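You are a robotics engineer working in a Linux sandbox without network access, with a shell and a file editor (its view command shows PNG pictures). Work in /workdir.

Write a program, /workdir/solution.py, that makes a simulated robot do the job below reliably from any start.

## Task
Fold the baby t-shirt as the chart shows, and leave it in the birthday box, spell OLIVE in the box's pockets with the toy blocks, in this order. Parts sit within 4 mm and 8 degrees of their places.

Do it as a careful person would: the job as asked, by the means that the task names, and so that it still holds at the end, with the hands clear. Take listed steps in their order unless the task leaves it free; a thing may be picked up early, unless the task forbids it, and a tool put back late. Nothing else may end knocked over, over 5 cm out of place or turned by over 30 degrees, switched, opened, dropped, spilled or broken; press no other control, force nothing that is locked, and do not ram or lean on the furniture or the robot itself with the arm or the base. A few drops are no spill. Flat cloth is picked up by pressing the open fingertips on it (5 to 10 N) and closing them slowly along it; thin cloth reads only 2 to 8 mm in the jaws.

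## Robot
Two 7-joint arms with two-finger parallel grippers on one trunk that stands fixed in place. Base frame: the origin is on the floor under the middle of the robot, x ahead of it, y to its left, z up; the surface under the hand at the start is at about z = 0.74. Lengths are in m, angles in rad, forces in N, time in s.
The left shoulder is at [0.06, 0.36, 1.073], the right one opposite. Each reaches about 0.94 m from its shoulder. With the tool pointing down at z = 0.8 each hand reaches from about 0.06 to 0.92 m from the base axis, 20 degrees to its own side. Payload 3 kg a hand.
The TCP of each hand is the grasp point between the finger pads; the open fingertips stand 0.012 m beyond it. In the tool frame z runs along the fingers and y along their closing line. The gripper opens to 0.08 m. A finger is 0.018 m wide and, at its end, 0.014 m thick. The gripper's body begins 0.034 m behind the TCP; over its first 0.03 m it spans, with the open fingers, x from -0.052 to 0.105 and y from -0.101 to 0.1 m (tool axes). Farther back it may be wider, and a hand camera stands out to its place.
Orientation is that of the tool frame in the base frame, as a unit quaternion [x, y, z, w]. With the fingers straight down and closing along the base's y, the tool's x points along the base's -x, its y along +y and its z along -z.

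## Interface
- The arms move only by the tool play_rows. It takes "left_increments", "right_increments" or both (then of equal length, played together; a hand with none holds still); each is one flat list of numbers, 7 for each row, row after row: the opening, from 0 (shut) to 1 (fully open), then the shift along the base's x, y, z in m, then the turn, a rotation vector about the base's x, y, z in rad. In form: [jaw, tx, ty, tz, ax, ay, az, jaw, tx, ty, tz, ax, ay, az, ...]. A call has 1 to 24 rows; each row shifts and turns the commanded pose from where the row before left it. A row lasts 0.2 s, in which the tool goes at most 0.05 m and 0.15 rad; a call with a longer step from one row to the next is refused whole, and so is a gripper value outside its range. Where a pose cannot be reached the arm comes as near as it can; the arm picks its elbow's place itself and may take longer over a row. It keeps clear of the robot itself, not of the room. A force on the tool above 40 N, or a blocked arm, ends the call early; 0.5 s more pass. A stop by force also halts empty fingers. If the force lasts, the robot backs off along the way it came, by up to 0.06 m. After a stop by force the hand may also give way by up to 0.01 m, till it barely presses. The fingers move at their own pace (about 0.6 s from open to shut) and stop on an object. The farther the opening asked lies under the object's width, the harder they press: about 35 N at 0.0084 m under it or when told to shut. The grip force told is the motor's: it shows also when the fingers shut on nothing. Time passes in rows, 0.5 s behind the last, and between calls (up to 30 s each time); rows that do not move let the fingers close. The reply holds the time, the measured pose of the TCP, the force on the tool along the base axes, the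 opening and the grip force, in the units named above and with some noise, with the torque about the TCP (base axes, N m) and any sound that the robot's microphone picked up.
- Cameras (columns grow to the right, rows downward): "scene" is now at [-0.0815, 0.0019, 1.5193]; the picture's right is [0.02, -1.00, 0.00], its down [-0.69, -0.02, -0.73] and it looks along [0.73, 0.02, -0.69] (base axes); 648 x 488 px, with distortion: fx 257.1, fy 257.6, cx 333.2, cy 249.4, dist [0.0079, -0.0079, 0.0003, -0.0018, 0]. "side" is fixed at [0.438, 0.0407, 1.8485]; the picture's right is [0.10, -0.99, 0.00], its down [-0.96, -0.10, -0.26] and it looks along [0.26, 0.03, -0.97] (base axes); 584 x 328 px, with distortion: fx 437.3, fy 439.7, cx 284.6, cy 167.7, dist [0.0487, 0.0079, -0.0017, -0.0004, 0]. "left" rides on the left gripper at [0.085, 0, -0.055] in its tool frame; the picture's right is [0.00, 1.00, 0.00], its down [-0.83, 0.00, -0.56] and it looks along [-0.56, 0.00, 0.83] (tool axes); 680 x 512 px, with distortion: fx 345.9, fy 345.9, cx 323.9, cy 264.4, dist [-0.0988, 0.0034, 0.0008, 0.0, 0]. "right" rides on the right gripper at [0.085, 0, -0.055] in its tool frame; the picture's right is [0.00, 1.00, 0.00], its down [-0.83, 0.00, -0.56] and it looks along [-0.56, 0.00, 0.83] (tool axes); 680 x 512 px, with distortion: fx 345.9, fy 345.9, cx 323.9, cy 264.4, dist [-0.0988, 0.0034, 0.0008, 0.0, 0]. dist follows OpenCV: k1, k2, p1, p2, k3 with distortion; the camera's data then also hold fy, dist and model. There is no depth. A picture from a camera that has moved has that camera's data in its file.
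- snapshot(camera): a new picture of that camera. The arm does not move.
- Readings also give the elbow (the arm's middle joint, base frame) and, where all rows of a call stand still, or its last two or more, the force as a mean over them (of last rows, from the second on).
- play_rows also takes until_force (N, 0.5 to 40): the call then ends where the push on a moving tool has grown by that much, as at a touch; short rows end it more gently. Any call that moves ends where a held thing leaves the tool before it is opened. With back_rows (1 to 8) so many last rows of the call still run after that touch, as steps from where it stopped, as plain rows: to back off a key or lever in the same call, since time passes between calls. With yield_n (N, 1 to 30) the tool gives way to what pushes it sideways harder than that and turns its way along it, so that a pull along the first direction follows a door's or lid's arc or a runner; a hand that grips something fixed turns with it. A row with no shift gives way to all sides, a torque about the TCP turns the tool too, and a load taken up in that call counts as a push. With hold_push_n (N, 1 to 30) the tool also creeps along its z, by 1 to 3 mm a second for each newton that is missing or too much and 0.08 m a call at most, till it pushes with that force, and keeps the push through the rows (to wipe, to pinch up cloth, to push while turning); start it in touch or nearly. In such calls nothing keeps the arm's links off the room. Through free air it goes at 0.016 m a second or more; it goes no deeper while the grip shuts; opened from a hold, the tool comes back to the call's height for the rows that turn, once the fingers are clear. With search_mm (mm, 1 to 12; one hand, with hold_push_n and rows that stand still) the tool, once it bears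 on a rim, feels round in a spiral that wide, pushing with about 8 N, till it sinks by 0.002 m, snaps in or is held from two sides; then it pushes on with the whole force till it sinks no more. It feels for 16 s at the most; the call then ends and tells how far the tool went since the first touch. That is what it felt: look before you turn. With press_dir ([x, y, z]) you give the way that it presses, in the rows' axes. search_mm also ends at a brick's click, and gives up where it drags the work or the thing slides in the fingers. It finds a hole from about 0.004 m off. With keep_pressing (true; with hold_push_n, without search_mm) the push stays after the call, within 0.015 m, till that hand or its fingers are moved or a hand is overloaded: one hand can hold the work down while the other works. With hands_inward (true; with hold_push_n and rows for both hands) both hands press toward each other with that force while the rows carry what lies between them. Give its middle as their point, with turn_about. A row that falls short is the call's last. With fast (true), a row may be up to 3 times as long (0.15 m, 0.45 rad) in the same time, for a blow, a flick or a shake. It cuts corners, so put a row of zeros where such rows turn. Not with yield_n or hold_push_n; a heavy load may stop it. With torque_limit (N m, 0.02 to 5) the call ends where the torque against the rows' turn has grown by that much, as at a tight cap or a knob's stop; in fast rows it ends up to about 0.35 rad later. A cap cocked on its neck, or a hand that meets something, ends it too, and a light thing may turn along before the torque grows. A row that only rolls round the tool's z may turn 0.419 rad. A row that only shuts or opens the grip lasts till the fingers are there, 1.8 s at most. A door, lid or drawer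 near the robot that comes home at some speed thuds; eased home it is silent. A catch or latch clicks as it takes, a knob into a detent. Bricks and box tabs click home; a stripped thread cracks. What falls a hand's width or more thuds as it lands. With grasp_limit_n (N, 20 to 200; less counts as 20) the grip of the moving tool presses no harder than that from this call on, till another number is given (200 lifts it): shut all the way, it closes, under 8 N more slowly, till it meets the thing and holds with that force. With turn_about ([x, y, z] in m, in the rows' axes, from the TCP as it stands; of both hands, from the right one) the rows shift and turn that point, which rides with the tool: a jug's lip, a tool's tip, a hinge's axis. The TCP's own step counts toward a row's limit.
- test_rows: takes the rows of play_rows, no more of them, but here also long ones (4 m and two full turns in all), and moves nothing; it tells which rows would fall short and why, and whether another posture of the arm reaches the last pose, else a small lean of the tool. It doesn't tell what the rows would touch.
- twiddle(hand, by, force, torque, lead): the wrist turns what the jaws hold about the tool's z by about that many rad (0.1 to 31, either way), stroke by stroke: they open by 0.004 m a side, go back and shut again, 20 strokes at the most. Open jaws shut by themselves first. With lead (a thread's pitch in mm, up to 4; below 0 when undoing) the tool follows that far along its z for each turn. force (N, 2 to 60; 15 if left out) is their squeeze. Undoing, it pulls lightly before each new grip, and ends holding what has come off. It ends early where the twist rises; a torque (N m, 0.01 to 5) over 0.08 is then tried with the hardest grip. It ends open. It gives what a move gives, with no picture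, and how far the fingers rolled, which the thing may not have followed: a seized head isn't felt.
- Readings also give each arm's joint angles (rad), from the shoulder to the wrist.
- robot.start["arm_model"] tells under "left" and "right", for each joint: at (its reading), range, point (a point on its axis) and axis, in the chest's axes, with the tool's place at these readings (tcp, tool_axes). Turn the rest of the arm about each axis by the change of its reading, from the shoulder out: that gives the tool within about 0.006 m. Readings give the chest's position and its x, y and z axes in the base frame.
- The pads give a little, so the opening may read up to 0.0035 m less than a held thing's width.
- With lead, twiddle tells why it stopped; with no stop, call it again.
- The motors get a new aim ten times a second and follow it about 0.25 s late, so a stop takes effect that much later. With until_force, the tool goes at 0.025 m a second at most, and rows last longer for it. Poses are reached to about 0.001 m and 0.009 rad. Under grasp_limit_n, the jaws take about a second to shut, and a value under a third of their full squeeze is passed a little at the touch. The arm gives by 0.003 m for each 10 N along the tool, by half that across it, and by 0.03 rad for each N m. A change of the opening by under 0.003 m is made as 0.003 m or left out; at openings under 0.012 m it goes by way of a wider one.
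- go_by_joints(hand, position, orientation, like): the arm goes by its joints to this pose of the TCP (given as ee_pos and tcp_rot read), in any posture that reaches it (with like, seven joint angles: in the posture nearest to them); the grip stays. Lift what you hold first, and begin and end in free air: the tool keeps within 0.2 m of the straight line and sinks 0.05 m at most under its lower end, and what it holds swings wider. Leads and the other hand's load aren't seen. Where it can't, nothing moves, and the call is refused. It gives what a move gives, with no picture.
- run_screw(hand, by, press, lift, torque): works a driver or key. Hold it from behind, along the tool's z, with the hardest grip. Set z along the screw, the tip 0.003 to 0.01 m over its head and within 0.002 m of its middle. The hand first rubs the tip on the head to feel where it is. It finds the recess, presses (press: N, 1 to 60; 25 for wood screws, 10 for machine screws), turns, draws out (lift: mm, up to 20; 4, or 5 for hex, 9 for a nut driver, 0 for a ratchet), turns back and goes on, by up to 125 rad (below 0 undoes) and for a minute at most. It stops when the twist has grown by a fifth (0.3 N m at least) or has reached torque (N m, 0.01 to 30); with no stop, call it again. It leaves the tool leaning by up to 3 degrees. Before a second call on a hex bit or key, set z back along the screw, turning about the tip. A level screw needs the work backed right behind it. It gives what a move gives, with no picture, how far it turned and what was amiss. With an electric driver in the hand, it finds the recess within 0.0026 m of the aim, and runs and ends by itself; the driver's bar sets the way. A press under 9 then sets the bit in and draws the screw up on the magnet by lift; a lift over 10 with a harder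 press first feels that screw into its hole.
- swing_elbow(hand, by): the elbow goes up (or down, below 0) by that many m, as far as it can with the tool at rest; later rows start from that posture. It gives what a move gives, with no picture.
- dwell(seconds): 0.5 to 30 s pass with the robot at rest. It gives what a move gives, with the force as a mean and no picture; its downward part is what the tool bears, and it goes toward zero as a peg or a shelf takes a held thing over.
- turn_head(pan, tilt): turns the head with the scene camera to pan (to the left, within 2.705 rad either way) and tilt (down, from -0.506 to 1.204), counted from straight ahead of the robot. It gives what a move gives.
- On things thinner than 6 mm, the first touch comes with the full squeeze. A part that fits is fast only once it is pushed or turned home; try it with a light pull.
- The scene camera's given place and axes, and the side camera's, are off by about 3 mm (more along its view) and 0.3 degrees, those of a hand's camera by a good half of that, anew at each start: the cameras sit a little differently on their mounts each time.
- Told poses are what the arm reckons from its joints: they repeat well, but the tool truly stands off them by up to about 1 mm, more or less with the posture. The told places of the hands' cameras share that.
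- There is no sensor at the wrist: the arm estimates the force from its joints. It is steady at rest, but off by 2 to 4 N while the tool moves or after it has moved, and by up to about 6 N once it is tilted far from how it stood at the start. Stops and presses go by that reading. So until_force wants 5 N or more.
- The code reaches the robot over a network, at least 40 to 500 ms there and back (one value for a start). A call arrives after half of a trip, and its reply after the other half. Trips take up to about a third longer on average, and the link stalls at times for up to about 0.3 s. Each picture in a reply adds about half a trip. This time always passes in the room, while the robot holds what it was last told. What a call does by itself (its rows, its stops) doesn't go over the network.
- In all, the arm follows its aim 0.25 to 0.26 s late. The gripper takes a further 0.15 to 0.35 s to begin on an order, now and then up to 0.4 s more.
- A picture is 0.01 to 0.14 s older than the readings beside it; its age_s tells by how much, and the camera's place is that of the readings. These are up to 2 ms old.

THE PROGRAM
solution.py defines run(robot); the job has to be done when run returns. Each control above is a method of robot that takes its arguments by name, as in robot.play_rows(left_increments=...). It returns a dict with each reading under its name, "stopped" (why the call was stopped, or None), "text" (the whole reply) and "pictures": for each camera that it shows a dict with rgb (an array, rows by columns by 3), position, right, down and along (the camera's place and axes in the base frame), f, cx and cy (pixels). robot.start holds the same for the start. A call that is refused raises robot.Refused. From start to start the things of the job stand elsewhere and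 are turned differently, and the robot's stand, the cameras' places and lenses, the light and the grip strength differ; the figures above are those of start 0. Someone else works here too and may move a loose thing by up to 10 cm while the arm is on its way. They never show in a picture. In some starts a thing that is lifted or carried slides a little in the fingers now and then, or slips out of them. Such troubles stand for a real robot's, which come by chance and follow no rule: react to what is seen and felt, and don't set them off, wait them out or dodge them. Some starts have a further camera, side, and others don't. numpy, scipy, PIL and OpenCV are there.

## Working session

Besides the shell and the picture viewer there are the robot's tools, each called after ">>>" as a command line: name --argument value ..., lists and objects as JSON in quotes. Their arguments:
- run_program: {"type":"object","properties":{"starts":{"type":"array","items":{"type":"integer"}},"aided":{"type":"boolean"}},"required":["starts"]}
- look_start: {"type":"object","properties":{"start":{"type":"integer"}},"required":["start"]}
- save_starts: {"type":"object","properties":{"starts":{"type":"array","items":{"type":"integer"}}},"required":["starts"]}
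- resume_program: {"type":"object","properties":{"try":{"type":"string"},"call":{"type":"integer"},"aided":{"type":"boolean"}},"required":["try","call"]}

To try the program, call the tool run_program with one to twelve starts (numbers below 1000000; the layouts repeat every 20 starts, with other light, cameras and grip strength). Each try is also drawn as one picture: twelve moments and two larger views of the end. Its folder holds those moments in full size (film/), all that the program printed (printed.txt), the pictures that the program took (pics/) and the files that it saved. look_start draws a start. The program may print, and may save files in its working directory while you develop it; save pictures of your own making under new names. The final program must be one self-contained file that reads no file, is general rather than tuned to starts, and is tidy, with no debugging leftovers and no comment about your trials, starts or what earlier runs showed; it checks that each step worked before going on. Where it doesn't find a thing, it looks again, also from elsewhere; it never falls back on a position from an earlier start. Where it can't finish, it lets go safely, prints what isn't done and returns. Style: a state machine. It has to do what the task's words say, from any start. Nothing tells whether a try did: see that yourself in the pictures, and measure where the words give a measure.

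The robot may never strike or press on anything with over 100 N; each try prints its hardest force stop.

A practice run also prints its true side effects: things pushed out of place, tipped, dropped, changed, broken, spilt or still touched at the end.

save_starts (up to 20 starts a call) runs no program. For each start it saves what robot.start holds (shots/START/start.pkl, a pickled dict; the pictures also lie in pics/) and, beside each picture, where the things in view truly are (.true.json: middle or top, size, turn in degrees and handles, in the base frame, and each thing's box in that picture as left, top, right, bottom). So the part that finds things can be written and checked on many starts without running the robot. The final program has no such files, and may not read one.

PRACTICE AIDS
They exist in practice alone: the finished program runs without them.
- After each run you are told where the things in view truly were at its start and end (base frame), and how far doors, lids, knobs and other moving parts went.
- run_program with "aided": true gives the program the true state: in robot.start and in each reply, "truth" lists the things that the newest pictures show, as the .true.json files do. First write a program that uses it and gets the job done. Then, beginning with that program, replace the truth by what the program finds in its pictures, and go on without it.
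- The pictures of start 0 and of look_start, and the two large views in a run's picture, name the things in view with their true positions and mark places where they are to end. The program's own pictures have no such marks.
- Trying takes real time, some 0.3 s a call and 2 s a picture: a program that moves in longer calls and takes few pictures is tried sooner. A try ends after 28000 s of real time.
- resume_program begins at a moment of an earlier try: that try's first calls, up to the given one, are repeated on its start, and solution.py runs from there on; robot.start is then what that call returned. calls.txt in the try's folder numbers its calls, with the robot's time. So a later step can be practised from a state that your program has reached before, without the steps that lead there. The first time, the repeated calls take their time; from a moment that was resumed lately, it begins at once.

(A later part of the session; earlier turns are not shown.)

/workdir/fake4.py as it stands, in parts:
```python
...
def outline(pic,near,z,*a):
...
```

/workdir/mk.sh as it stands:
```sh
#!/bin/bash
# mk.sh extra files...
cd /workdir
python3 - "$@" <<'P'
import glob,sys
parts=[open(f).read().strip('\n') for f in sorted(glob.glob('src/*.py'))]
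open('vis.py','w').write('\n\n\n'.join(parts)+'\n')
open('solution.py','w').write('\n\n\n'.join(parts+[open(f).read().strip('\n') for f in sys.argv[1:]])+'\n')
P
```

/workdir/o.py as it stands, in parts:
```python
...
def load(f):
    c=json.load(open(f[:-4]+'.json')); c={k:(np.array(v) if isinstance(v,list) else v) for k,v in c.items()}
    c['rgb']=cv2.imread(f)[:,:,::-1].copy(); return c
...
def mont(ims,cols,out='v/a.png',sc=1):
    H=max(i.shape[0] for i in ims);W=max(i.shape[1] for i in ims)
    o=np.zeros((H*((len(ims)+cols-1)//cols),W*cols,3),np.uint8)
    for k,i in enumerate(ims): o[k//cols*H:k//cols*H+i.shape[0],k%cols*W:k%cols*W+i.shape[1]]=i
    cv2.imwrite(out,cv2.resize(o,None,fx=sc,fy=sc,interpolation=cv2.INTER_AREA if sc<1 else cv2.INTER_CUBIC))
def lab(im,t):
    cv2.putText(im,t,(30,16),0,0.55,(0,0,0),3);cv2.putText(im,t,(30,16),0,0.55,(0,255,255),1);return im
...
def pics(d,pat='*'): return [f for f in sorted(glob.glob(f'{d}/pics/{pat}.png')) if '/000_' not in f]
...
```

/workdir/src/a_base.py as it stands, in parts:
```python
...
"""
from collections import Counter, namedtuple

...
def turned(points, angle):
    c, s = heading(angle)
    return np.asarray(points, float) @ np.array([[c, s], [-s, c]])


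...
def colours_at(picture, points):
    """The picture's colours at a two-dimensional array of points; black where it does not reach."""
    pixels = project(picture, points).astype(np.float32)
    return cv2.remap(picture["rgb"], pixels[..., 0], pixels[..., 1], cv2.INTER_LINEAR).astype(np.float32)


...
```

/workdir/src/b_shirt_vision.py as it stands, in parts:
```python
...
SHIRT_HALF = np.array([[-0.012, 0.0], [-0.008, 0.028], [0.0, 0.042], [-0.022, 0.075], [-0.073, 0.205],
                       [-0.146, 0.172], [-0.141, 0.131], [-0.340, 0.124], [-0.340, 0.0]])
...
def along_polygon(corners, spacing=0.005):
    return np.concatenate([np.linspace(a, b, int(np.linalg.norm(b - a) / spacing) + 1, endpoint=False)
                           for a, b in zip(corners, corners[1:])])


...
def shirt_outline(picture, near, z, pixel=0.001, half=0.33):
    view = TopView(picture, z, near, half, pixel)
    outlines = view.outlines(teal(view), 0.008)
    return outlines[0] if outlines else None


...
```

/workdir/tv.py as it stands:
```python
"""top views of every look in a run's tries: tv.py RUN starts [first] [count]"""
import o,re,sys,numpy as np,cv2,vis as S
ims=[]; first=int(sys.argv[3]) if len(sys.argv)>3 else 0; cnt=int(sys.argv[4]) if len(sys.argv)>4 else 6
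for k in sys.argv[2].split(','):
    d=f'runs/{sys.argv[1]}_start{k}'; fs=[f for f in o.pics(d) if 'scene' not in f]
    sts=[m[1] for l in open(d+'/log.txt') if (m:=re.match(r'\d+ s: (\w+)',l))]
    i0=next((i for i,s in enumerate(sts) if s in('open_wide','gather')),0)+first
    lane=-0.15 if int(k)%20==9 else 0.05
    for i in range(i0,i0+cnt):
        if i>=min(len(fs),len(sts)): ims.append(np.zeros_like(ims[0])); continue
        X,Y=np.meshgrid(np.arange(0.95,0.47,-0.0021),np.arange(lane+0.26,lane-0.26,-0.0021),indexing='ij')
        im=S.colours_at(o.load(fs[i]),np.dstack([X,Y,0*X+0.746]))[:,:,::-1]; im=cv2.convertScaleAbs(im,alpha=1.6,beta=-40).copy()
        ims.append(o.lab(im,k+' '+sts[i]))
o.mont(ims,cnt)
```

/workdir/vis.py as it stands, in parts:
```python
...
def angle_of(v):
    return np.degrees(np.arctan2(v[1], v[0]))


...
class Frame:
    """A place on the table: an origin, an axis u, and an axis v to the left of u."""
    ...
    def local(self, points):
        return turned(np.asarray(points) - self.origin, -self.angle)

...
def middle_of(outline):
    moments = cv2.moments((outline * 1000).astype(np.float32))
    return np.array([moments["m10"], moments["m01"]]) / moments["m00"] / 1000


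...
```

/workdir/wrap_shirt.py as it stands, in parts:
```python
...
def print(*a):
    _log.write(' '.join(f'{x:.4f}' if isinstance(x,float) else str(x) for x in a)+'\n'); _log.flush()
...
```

View /workdir/v/a.png

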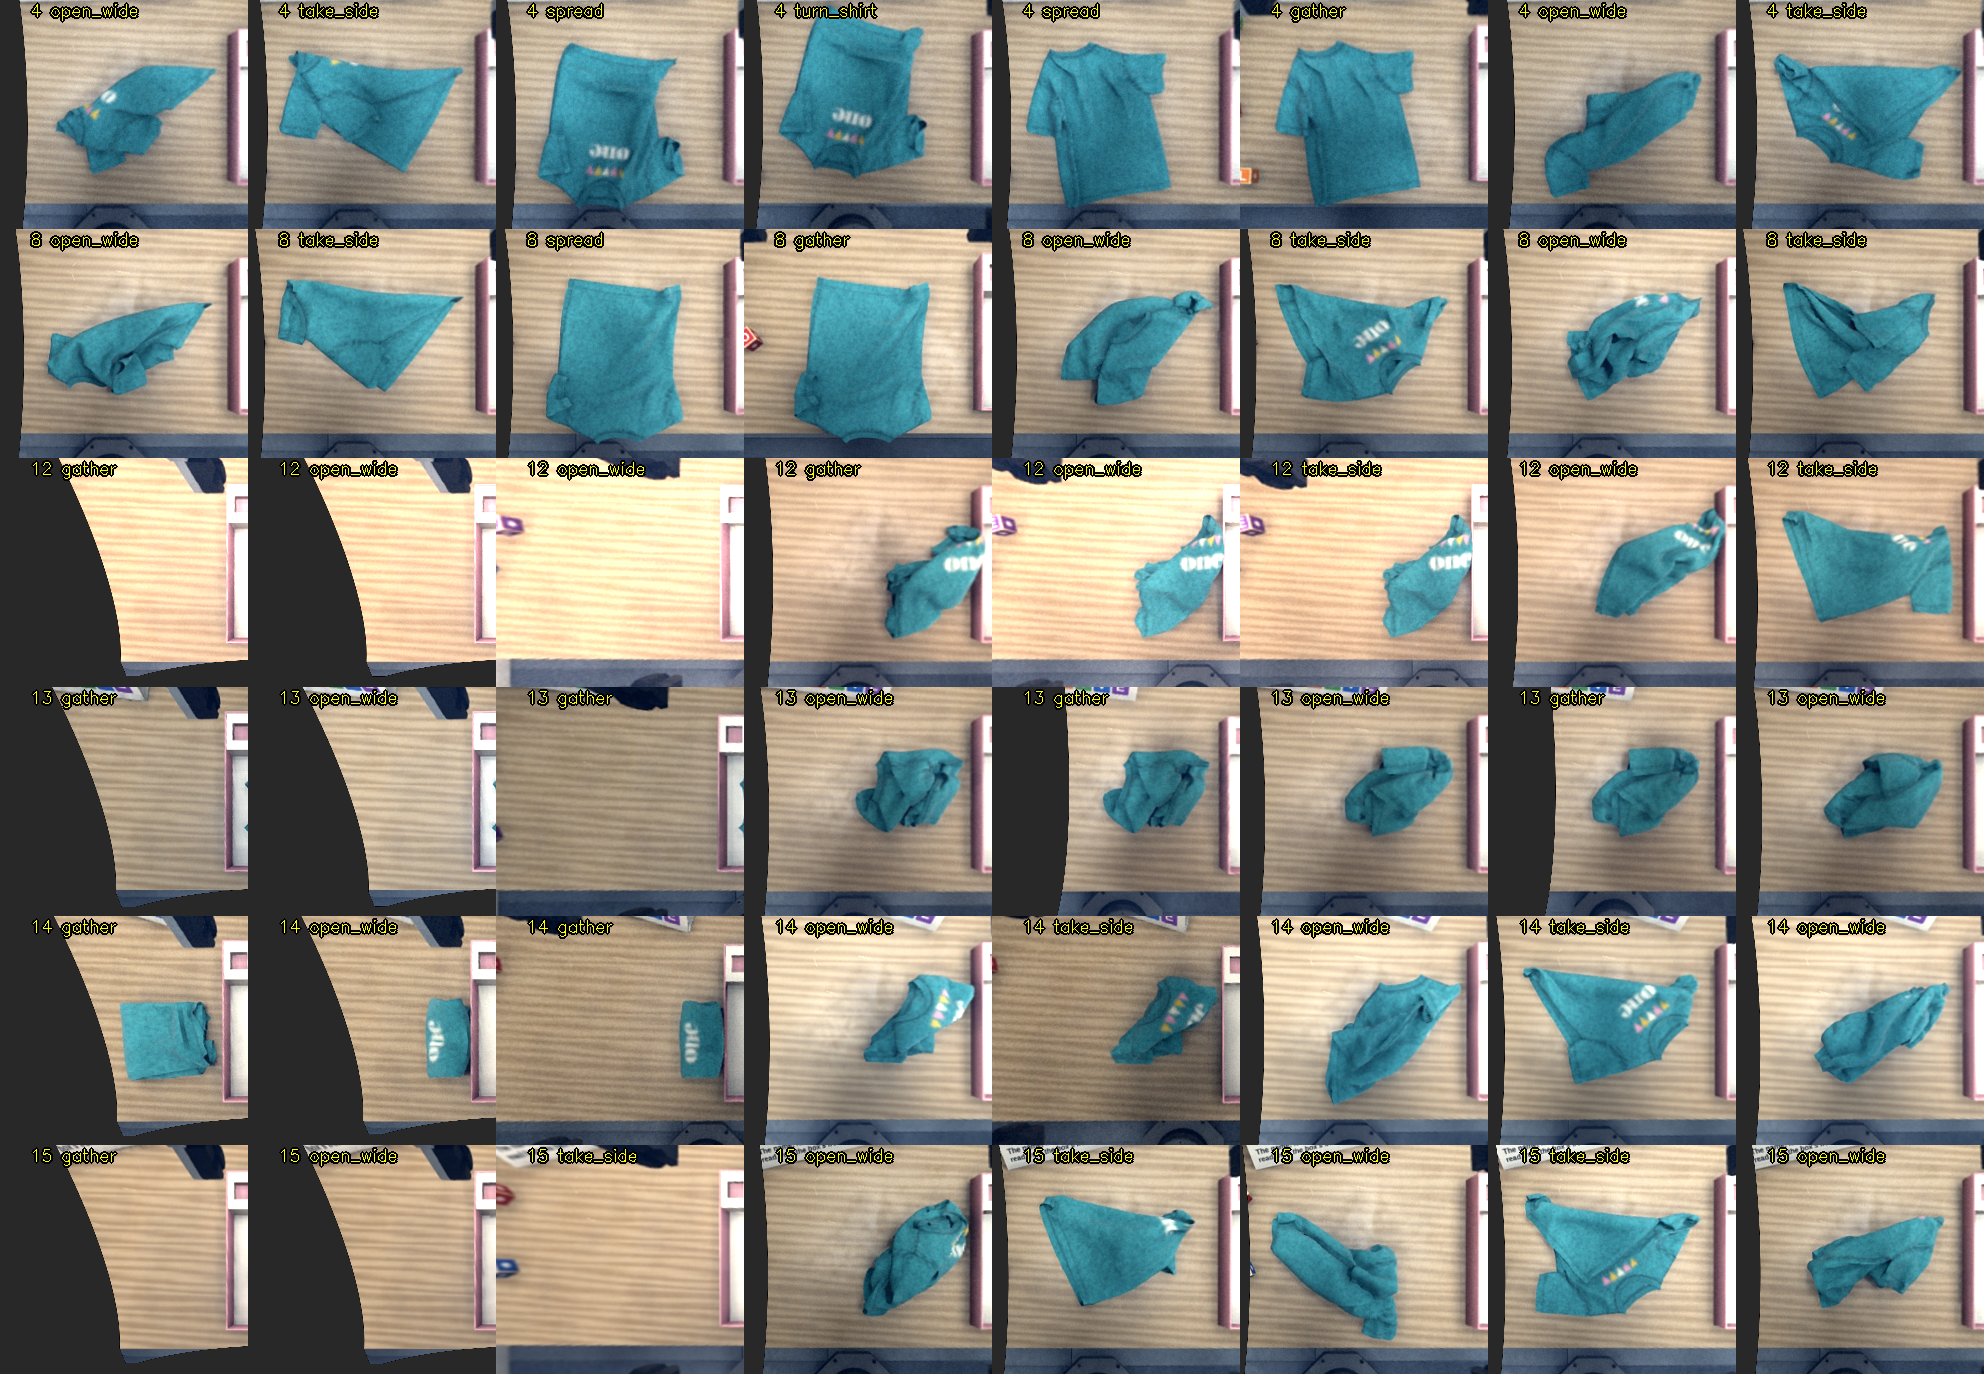

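```bash
cd /workdir; for r in 033 035; do for d in runs/${r}_start*; do python3 - $d <<'E'
import sys,re,numpy as np
L=open(sys.argv[1]+'/log.txt').read().split('\n'); st=''; o={}
for l in L:
    if re.match(r'\d+ s: ',l): st=l.split(': ')[1]
    m=re.match(r'\s*(band|final) \[(.*?)\] (\S+) length (\S+) widths \[(.*?)\]',l)
    if m and st in('check_strip','turn_packet','smooth','check'): o[st]='L%d '%(float(m[4])*1e3)+' '.join('%d'%round(float(x)*1e3) for x in m[5].split())+(' B%d'%(float(l.split()[-1])*1e3) if m[1]=='final' else '')
    if l.startswith('    neck'): o[st]+=' n%+d'%(float(l.split('[')[1].split(']')[0].split()[1])*1e3)
if 'check' in o: print(sys.argv[1][5:].replace('_start','/').ljust(7),' | '.join(o[k] for k in('check_strip','turn_packet','check')))
E
done; done
```

```text
033/10  L347 145 148 145 143 141 141 132 n-3 | L168 149 147 147 146 144 143 144 | L182 157 156 151 146 142 141 139 B157 n-10
033/11  L348 143 147 145 145 144 138 131 n+0 | L180 153 148 155 156 154 151 147 | L182 146 147 146 147 145 141 140 B148 n+3
033/13  L346 141 146 144 146 142 140 137 n-1 | L169 141 144 144 146 148 150 153 | L183 146 147 149 149 147 145 145 B149 n+0
033/14  L347 145 150 150 150 146 141 135 n-1 | L174 151 149 147 149 150 152 154 | L179 145 147 149 149 147 146 146 B150 n+0
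033/15  L348 148 152 150 146 142 140 130 n-8 | L170 148 149 152 152 150 153 153 | L179 148 153 156 156 153 148 148 B156 n+7
033/16  L348 145 152 152 152 148 141 134 n-4 | L166 145 146 144 151 151 151 155 | L185 154 152 153 154 152 152 151 B157 n+0
033/17  L345 155 158 154 148 146 142 134 n-1 | L164 153 154 156 156 157 154 157 | L174 154 155 157 157 154 151 149 B157 n+1
033/18  L348 141 147 146 144 144 141 138 n+0 | L170 140 142 145 145 144 144 147 | L186 147 148 148 148 146 146 141 B149 n-2
033/19  L350 145 150 149 143 141 137 131 n-11 | L165 151 153 154 154 152 152 150 | L181 139 143 146 147 144 140 139 B147 n+8
033/8   L351 146 153 150 148 146 139 137 n-7 | L167 144 147 148 149 149 150 152 | L182 150 150 151 151 150 146 143 B152 n+1
033/9   L342 143 146 143 143 142 136 133 n+3 | L165 142 145 147 147 143 146 148 | L180 145 148 148 148 149 143 139 B149 n-4
035/12  L346 137 147 144 144 142 136 136 n-1 | L165 135 139 142 145 145 144 144 | L179 143 142 141 143 142 139 138 B146 n-6
035/13  L347 143 148 146 148 146 144 142 n+1 | L167 146 146 147 150 151 153 155 | L185 161 161 160 155 152 150 150 B161 n-13
035/15  L322 140 147 146 146 139 144 74 n-2 | L159 201 197 186 174 172 167 157 | L183 187 188 180 176 171 165 157 B190 n-4
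035/16  L353 142 152 150 148 145 139 138 n-8 | L175 151 150 154 156 155 153 152 | L180 136 140 145 147 146 144 142 B147 n+6
035/17  L351 139 146 145 147 148 145 137 n-1 | L170 145 146 148 149 151 150 154 | L180 140 142 145 146 146 142 144 B147 n+0
```

```bash
cd /workdir; sed -i "s/^    i0=next/    sts=[x for l in open(d+'\/log.txt') for x in ([m[1]] if (m:=re.match(r'\\\\d+ s: (\\\\w+)',l)) and m[1] not in('smooth','check') else ['box'] if l.startswith('    box') else [])]\n    i0=next/" tv.py; python3 tv.py 035 8,12,14,15 5 10; python3 - <<'E'
from PIL import Image
im=Image.open('/workdir/v/a.png'); print(im.size); im.resize((im.width*4//5,im.height*4//5),Image.LANCZOS).save('/workdir/v/a.png')
E
```

```text
(1984, 1374)  File "/workdir/tv.py", line 7
    sts=[x for l in open(d+'/log.txt') for x in ([m[1]] if (m:=re.match(r'\d+ s: (\w+)',l)) and m[1] not in('smooth','check') else ['box'] if l.startswith('    box') else [])]
                                                            ^^^^^^^^^^^^^^^^^^^^^^^^^^^^^^
SyntaxError: assignment expression cannot be used in a comprehension iterable expression
```

View /workdir/v/a.png

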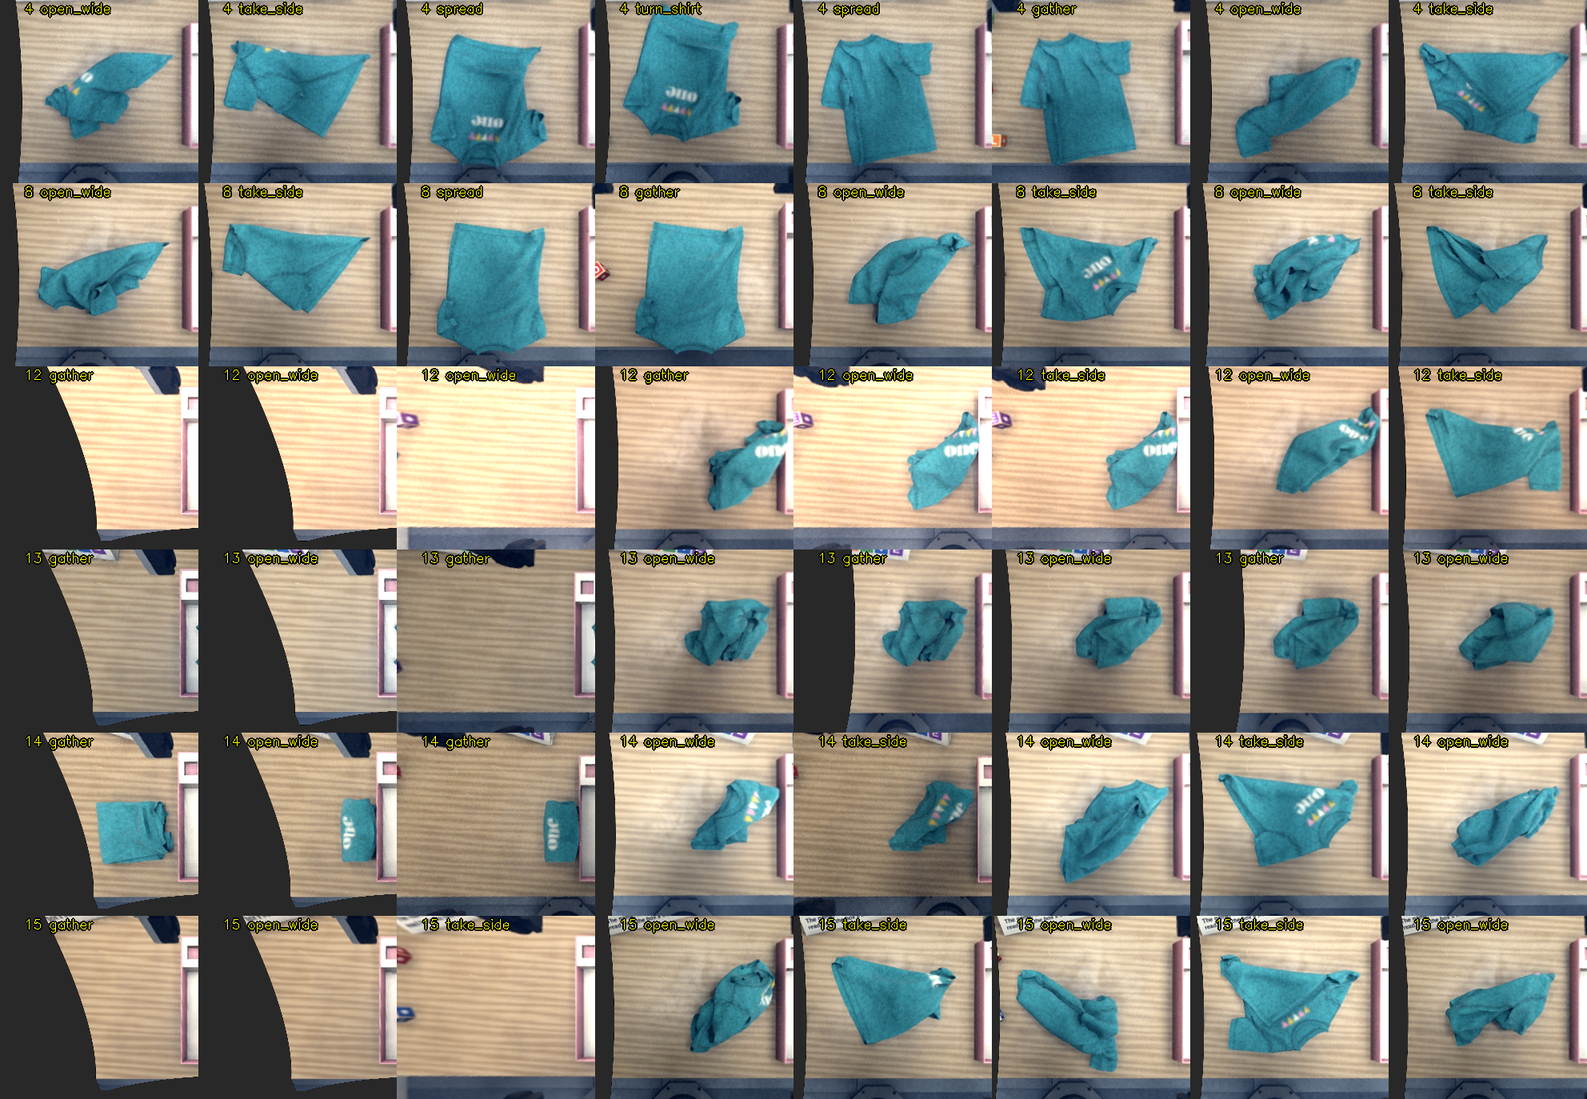

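```bash
cd /workdir; python3 - <<'E'
s=open('tv.py').read()
import re
a=s.index("    sts=[x for"); b=s.index("    i0=next")
s=s[:a]+"    sts=states(d)\n"+s[b:]
s=s.replace("ims=[];","""def states(d):
    out=[]
    for l in open(d+'/log.txt'):
        m=re.match(r'\\d+ s: (\\w+)',l)
        if m and m[1] not in('smooth','check'): out.append(m[1])
        if l.startswith('    box'): out.append('box')
    return out
ims=[];""",1)
open('tv.py','w').write(s)
E
cat >> src/b_shirt_vision.py <<'E'


def find_sides(outline):
    """The pairs of a sleeve's tip and the hem's corner below it that an outline shows, with how well each fits."""
    side = along_polygon(SHIRT_HALF[4:8]) @ [1, 1j]
    side = (side - SHIRT_HALF[7] @ [1, 1j]) / ((SHIRT_HALF[4] - SHIRT_HALF[7]) @ [1, 1j])
    corners = cv2.approxPolyDP(cv2.convexHull(outline.astype(np.float32)), 0.004, True)[:, 0].astype(float)
    tree, found = cKDTree(outline), []
    for tip, hem in permutations(corners, 2):
        if abs(np.linalg.norm(tip - hem) - 0.28) < 0.04:
            for shape in (side, side.conj()):
                points = (hem + (tip - hem) * shape.real[:, None] + turned(tip - hem, 90) * shape.imag[:, None])
                found.append((np.exp(-(tree.query(points)[0] / 0.012) ** 2).mean(), tip, hem))
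    return sorted(found, key=lambda pair: -pair[0])
E
sed -i 's/^from collections import Counter, namedtuple/from collections import Counter, namedtuple\nfrom itertools import permutations/' src/a_base.py; ./mk.sh
cat > t14.py <<'E'
import o,re,sys,time,numpy as np,cv2,vis as S
exec(open('tv.py').read().split('ims=[];')[0].split('as S\n')[1])
ims=[]
for r,ks in (('034',range(12)),('035',(1,4,8,12,13,14,15))):
  for k in ks:
    d=f'runs/{r}_start{k}'; fs=[f for f in o.pics(d) if 'scene' not in f]; sts=states(d); lane=-0.15 if k==9 else 0.05
    for i,(f,st) in enumerate(zip(fs,sts)):
        if (st=='take_side' and sts[i-1]!=st and not(k==7 and i>5)) or (st=='gather' and sts[i-1] in('spread','turn_shirt')):
            p=o.load(f); ol=S.shirt_outline(p,(0.7,lane),0.746)
            if ol is None: continue
            X,Y=np.meshgrid(np.arange(0.93,0.49,-0.0025),np.arange(lane+0.25,lane-0.25,-0.0025),indexing='ij')
            im=cv2.convertScaleAbs(S.colours_at(p,np.dstack([X,Y,0*X+0.746]))[:,:,::-1],alpha=1.3,beta=-20).copy()
            F=S.find_sides(ol); px=lambda q:(int((lane+0.25-q[1])/0.0025),int((0.93-q[0])/0.0025))
            if F: cv2.circle(im,px(F[0][1]),6,(0,0,255),2); cv2.circle(im,px(F[0][2]),6,(255,0,0),2)
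            ims.append(o.lab(im,'%s/%d %d'%(r[1:],k,F[0][0]*100 if F else 0)))
print(len(ims)); o.mont(ims,9)
E
python3 t14.py
```

```text
59
```

View /workdir/v/a.png

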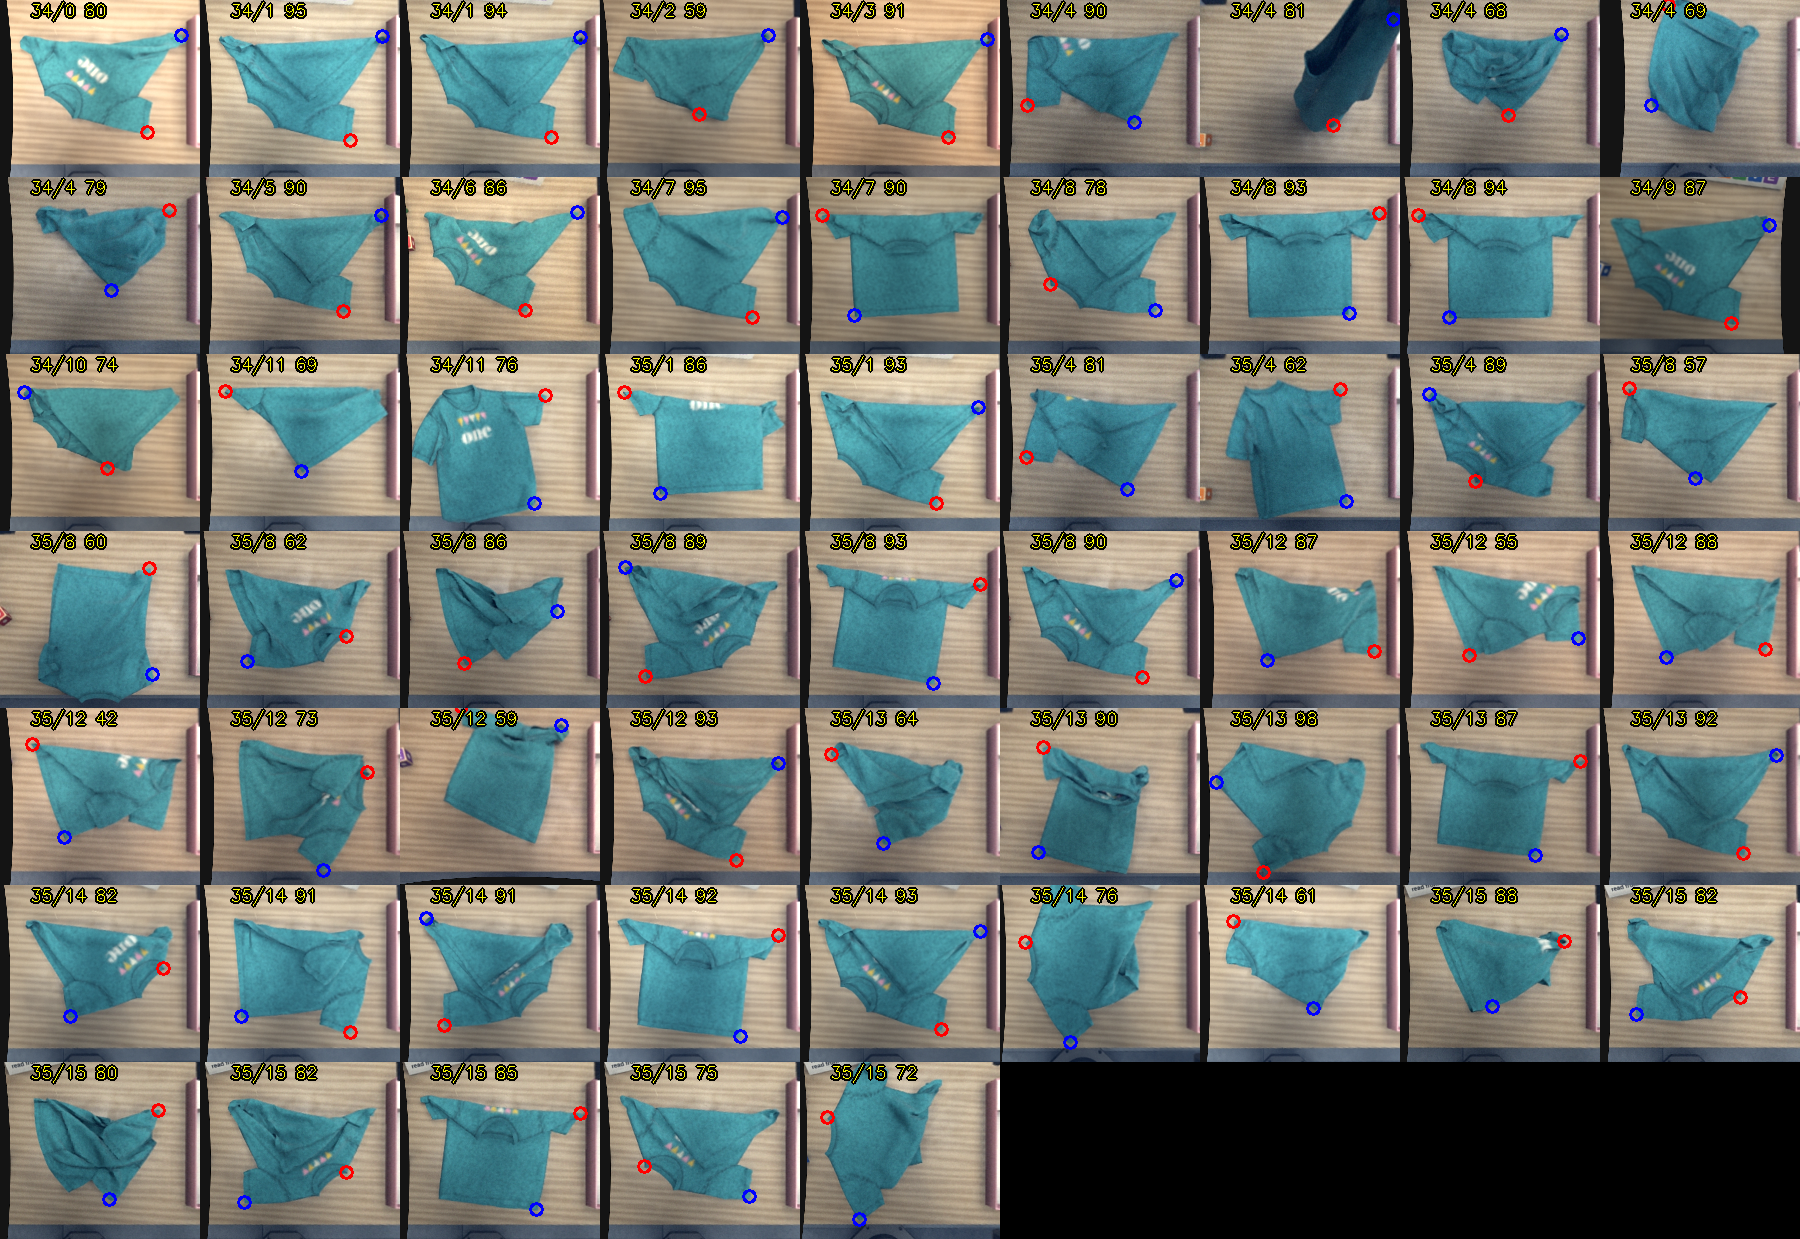

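```bash
cd /workdir; python3 - <<'E'
s=open('src/b_shirt_vision.py').read()
s=s[:s.index("def find_sides")]+'''def find_sides(outline):
    """The pairs of a sleeve's tip and the hem's corner below it that an outline may show, each with its fit."""
    span = SHIRT_HALF[4] - SHIRT_HALF[7]
    along, inward = Frame(SHIRT_HALF[7], angle_of(span)).local(along_polygon(SHIRT_HALF[4:8])).T / np.linalg.norm(span)
    corners = cv2.approxPolyDP(cv2.convexHull(outline.astype(np.float32)), 0.004, True)[:, 0].astype(float)
    tree, found = cKDTree(outline), []
    for tip, hem in permutations(corners, 2):
        if abs(np.linalg.norm(tip - hem) - np.linalg.norm(span)) < 0.05:
            across = turned(tip - hem, 90)
            across *= np.sign(across @ (middle_of(outline) - hem))
            misses = tree.query(hem + np.outer(along, tip - hem) + np.outer(np.abs(inward), across))[0]
            found.append((np.exp(-(misses / 0.012) ** 2).mean(), tip, hem))
    return sorted(found, key=lambda pair: -pair[0])
'''
open('src/b_shirt_vision.py','w').write(s)
E
./mk.sh; python3 t14.py
```

```text
59
```

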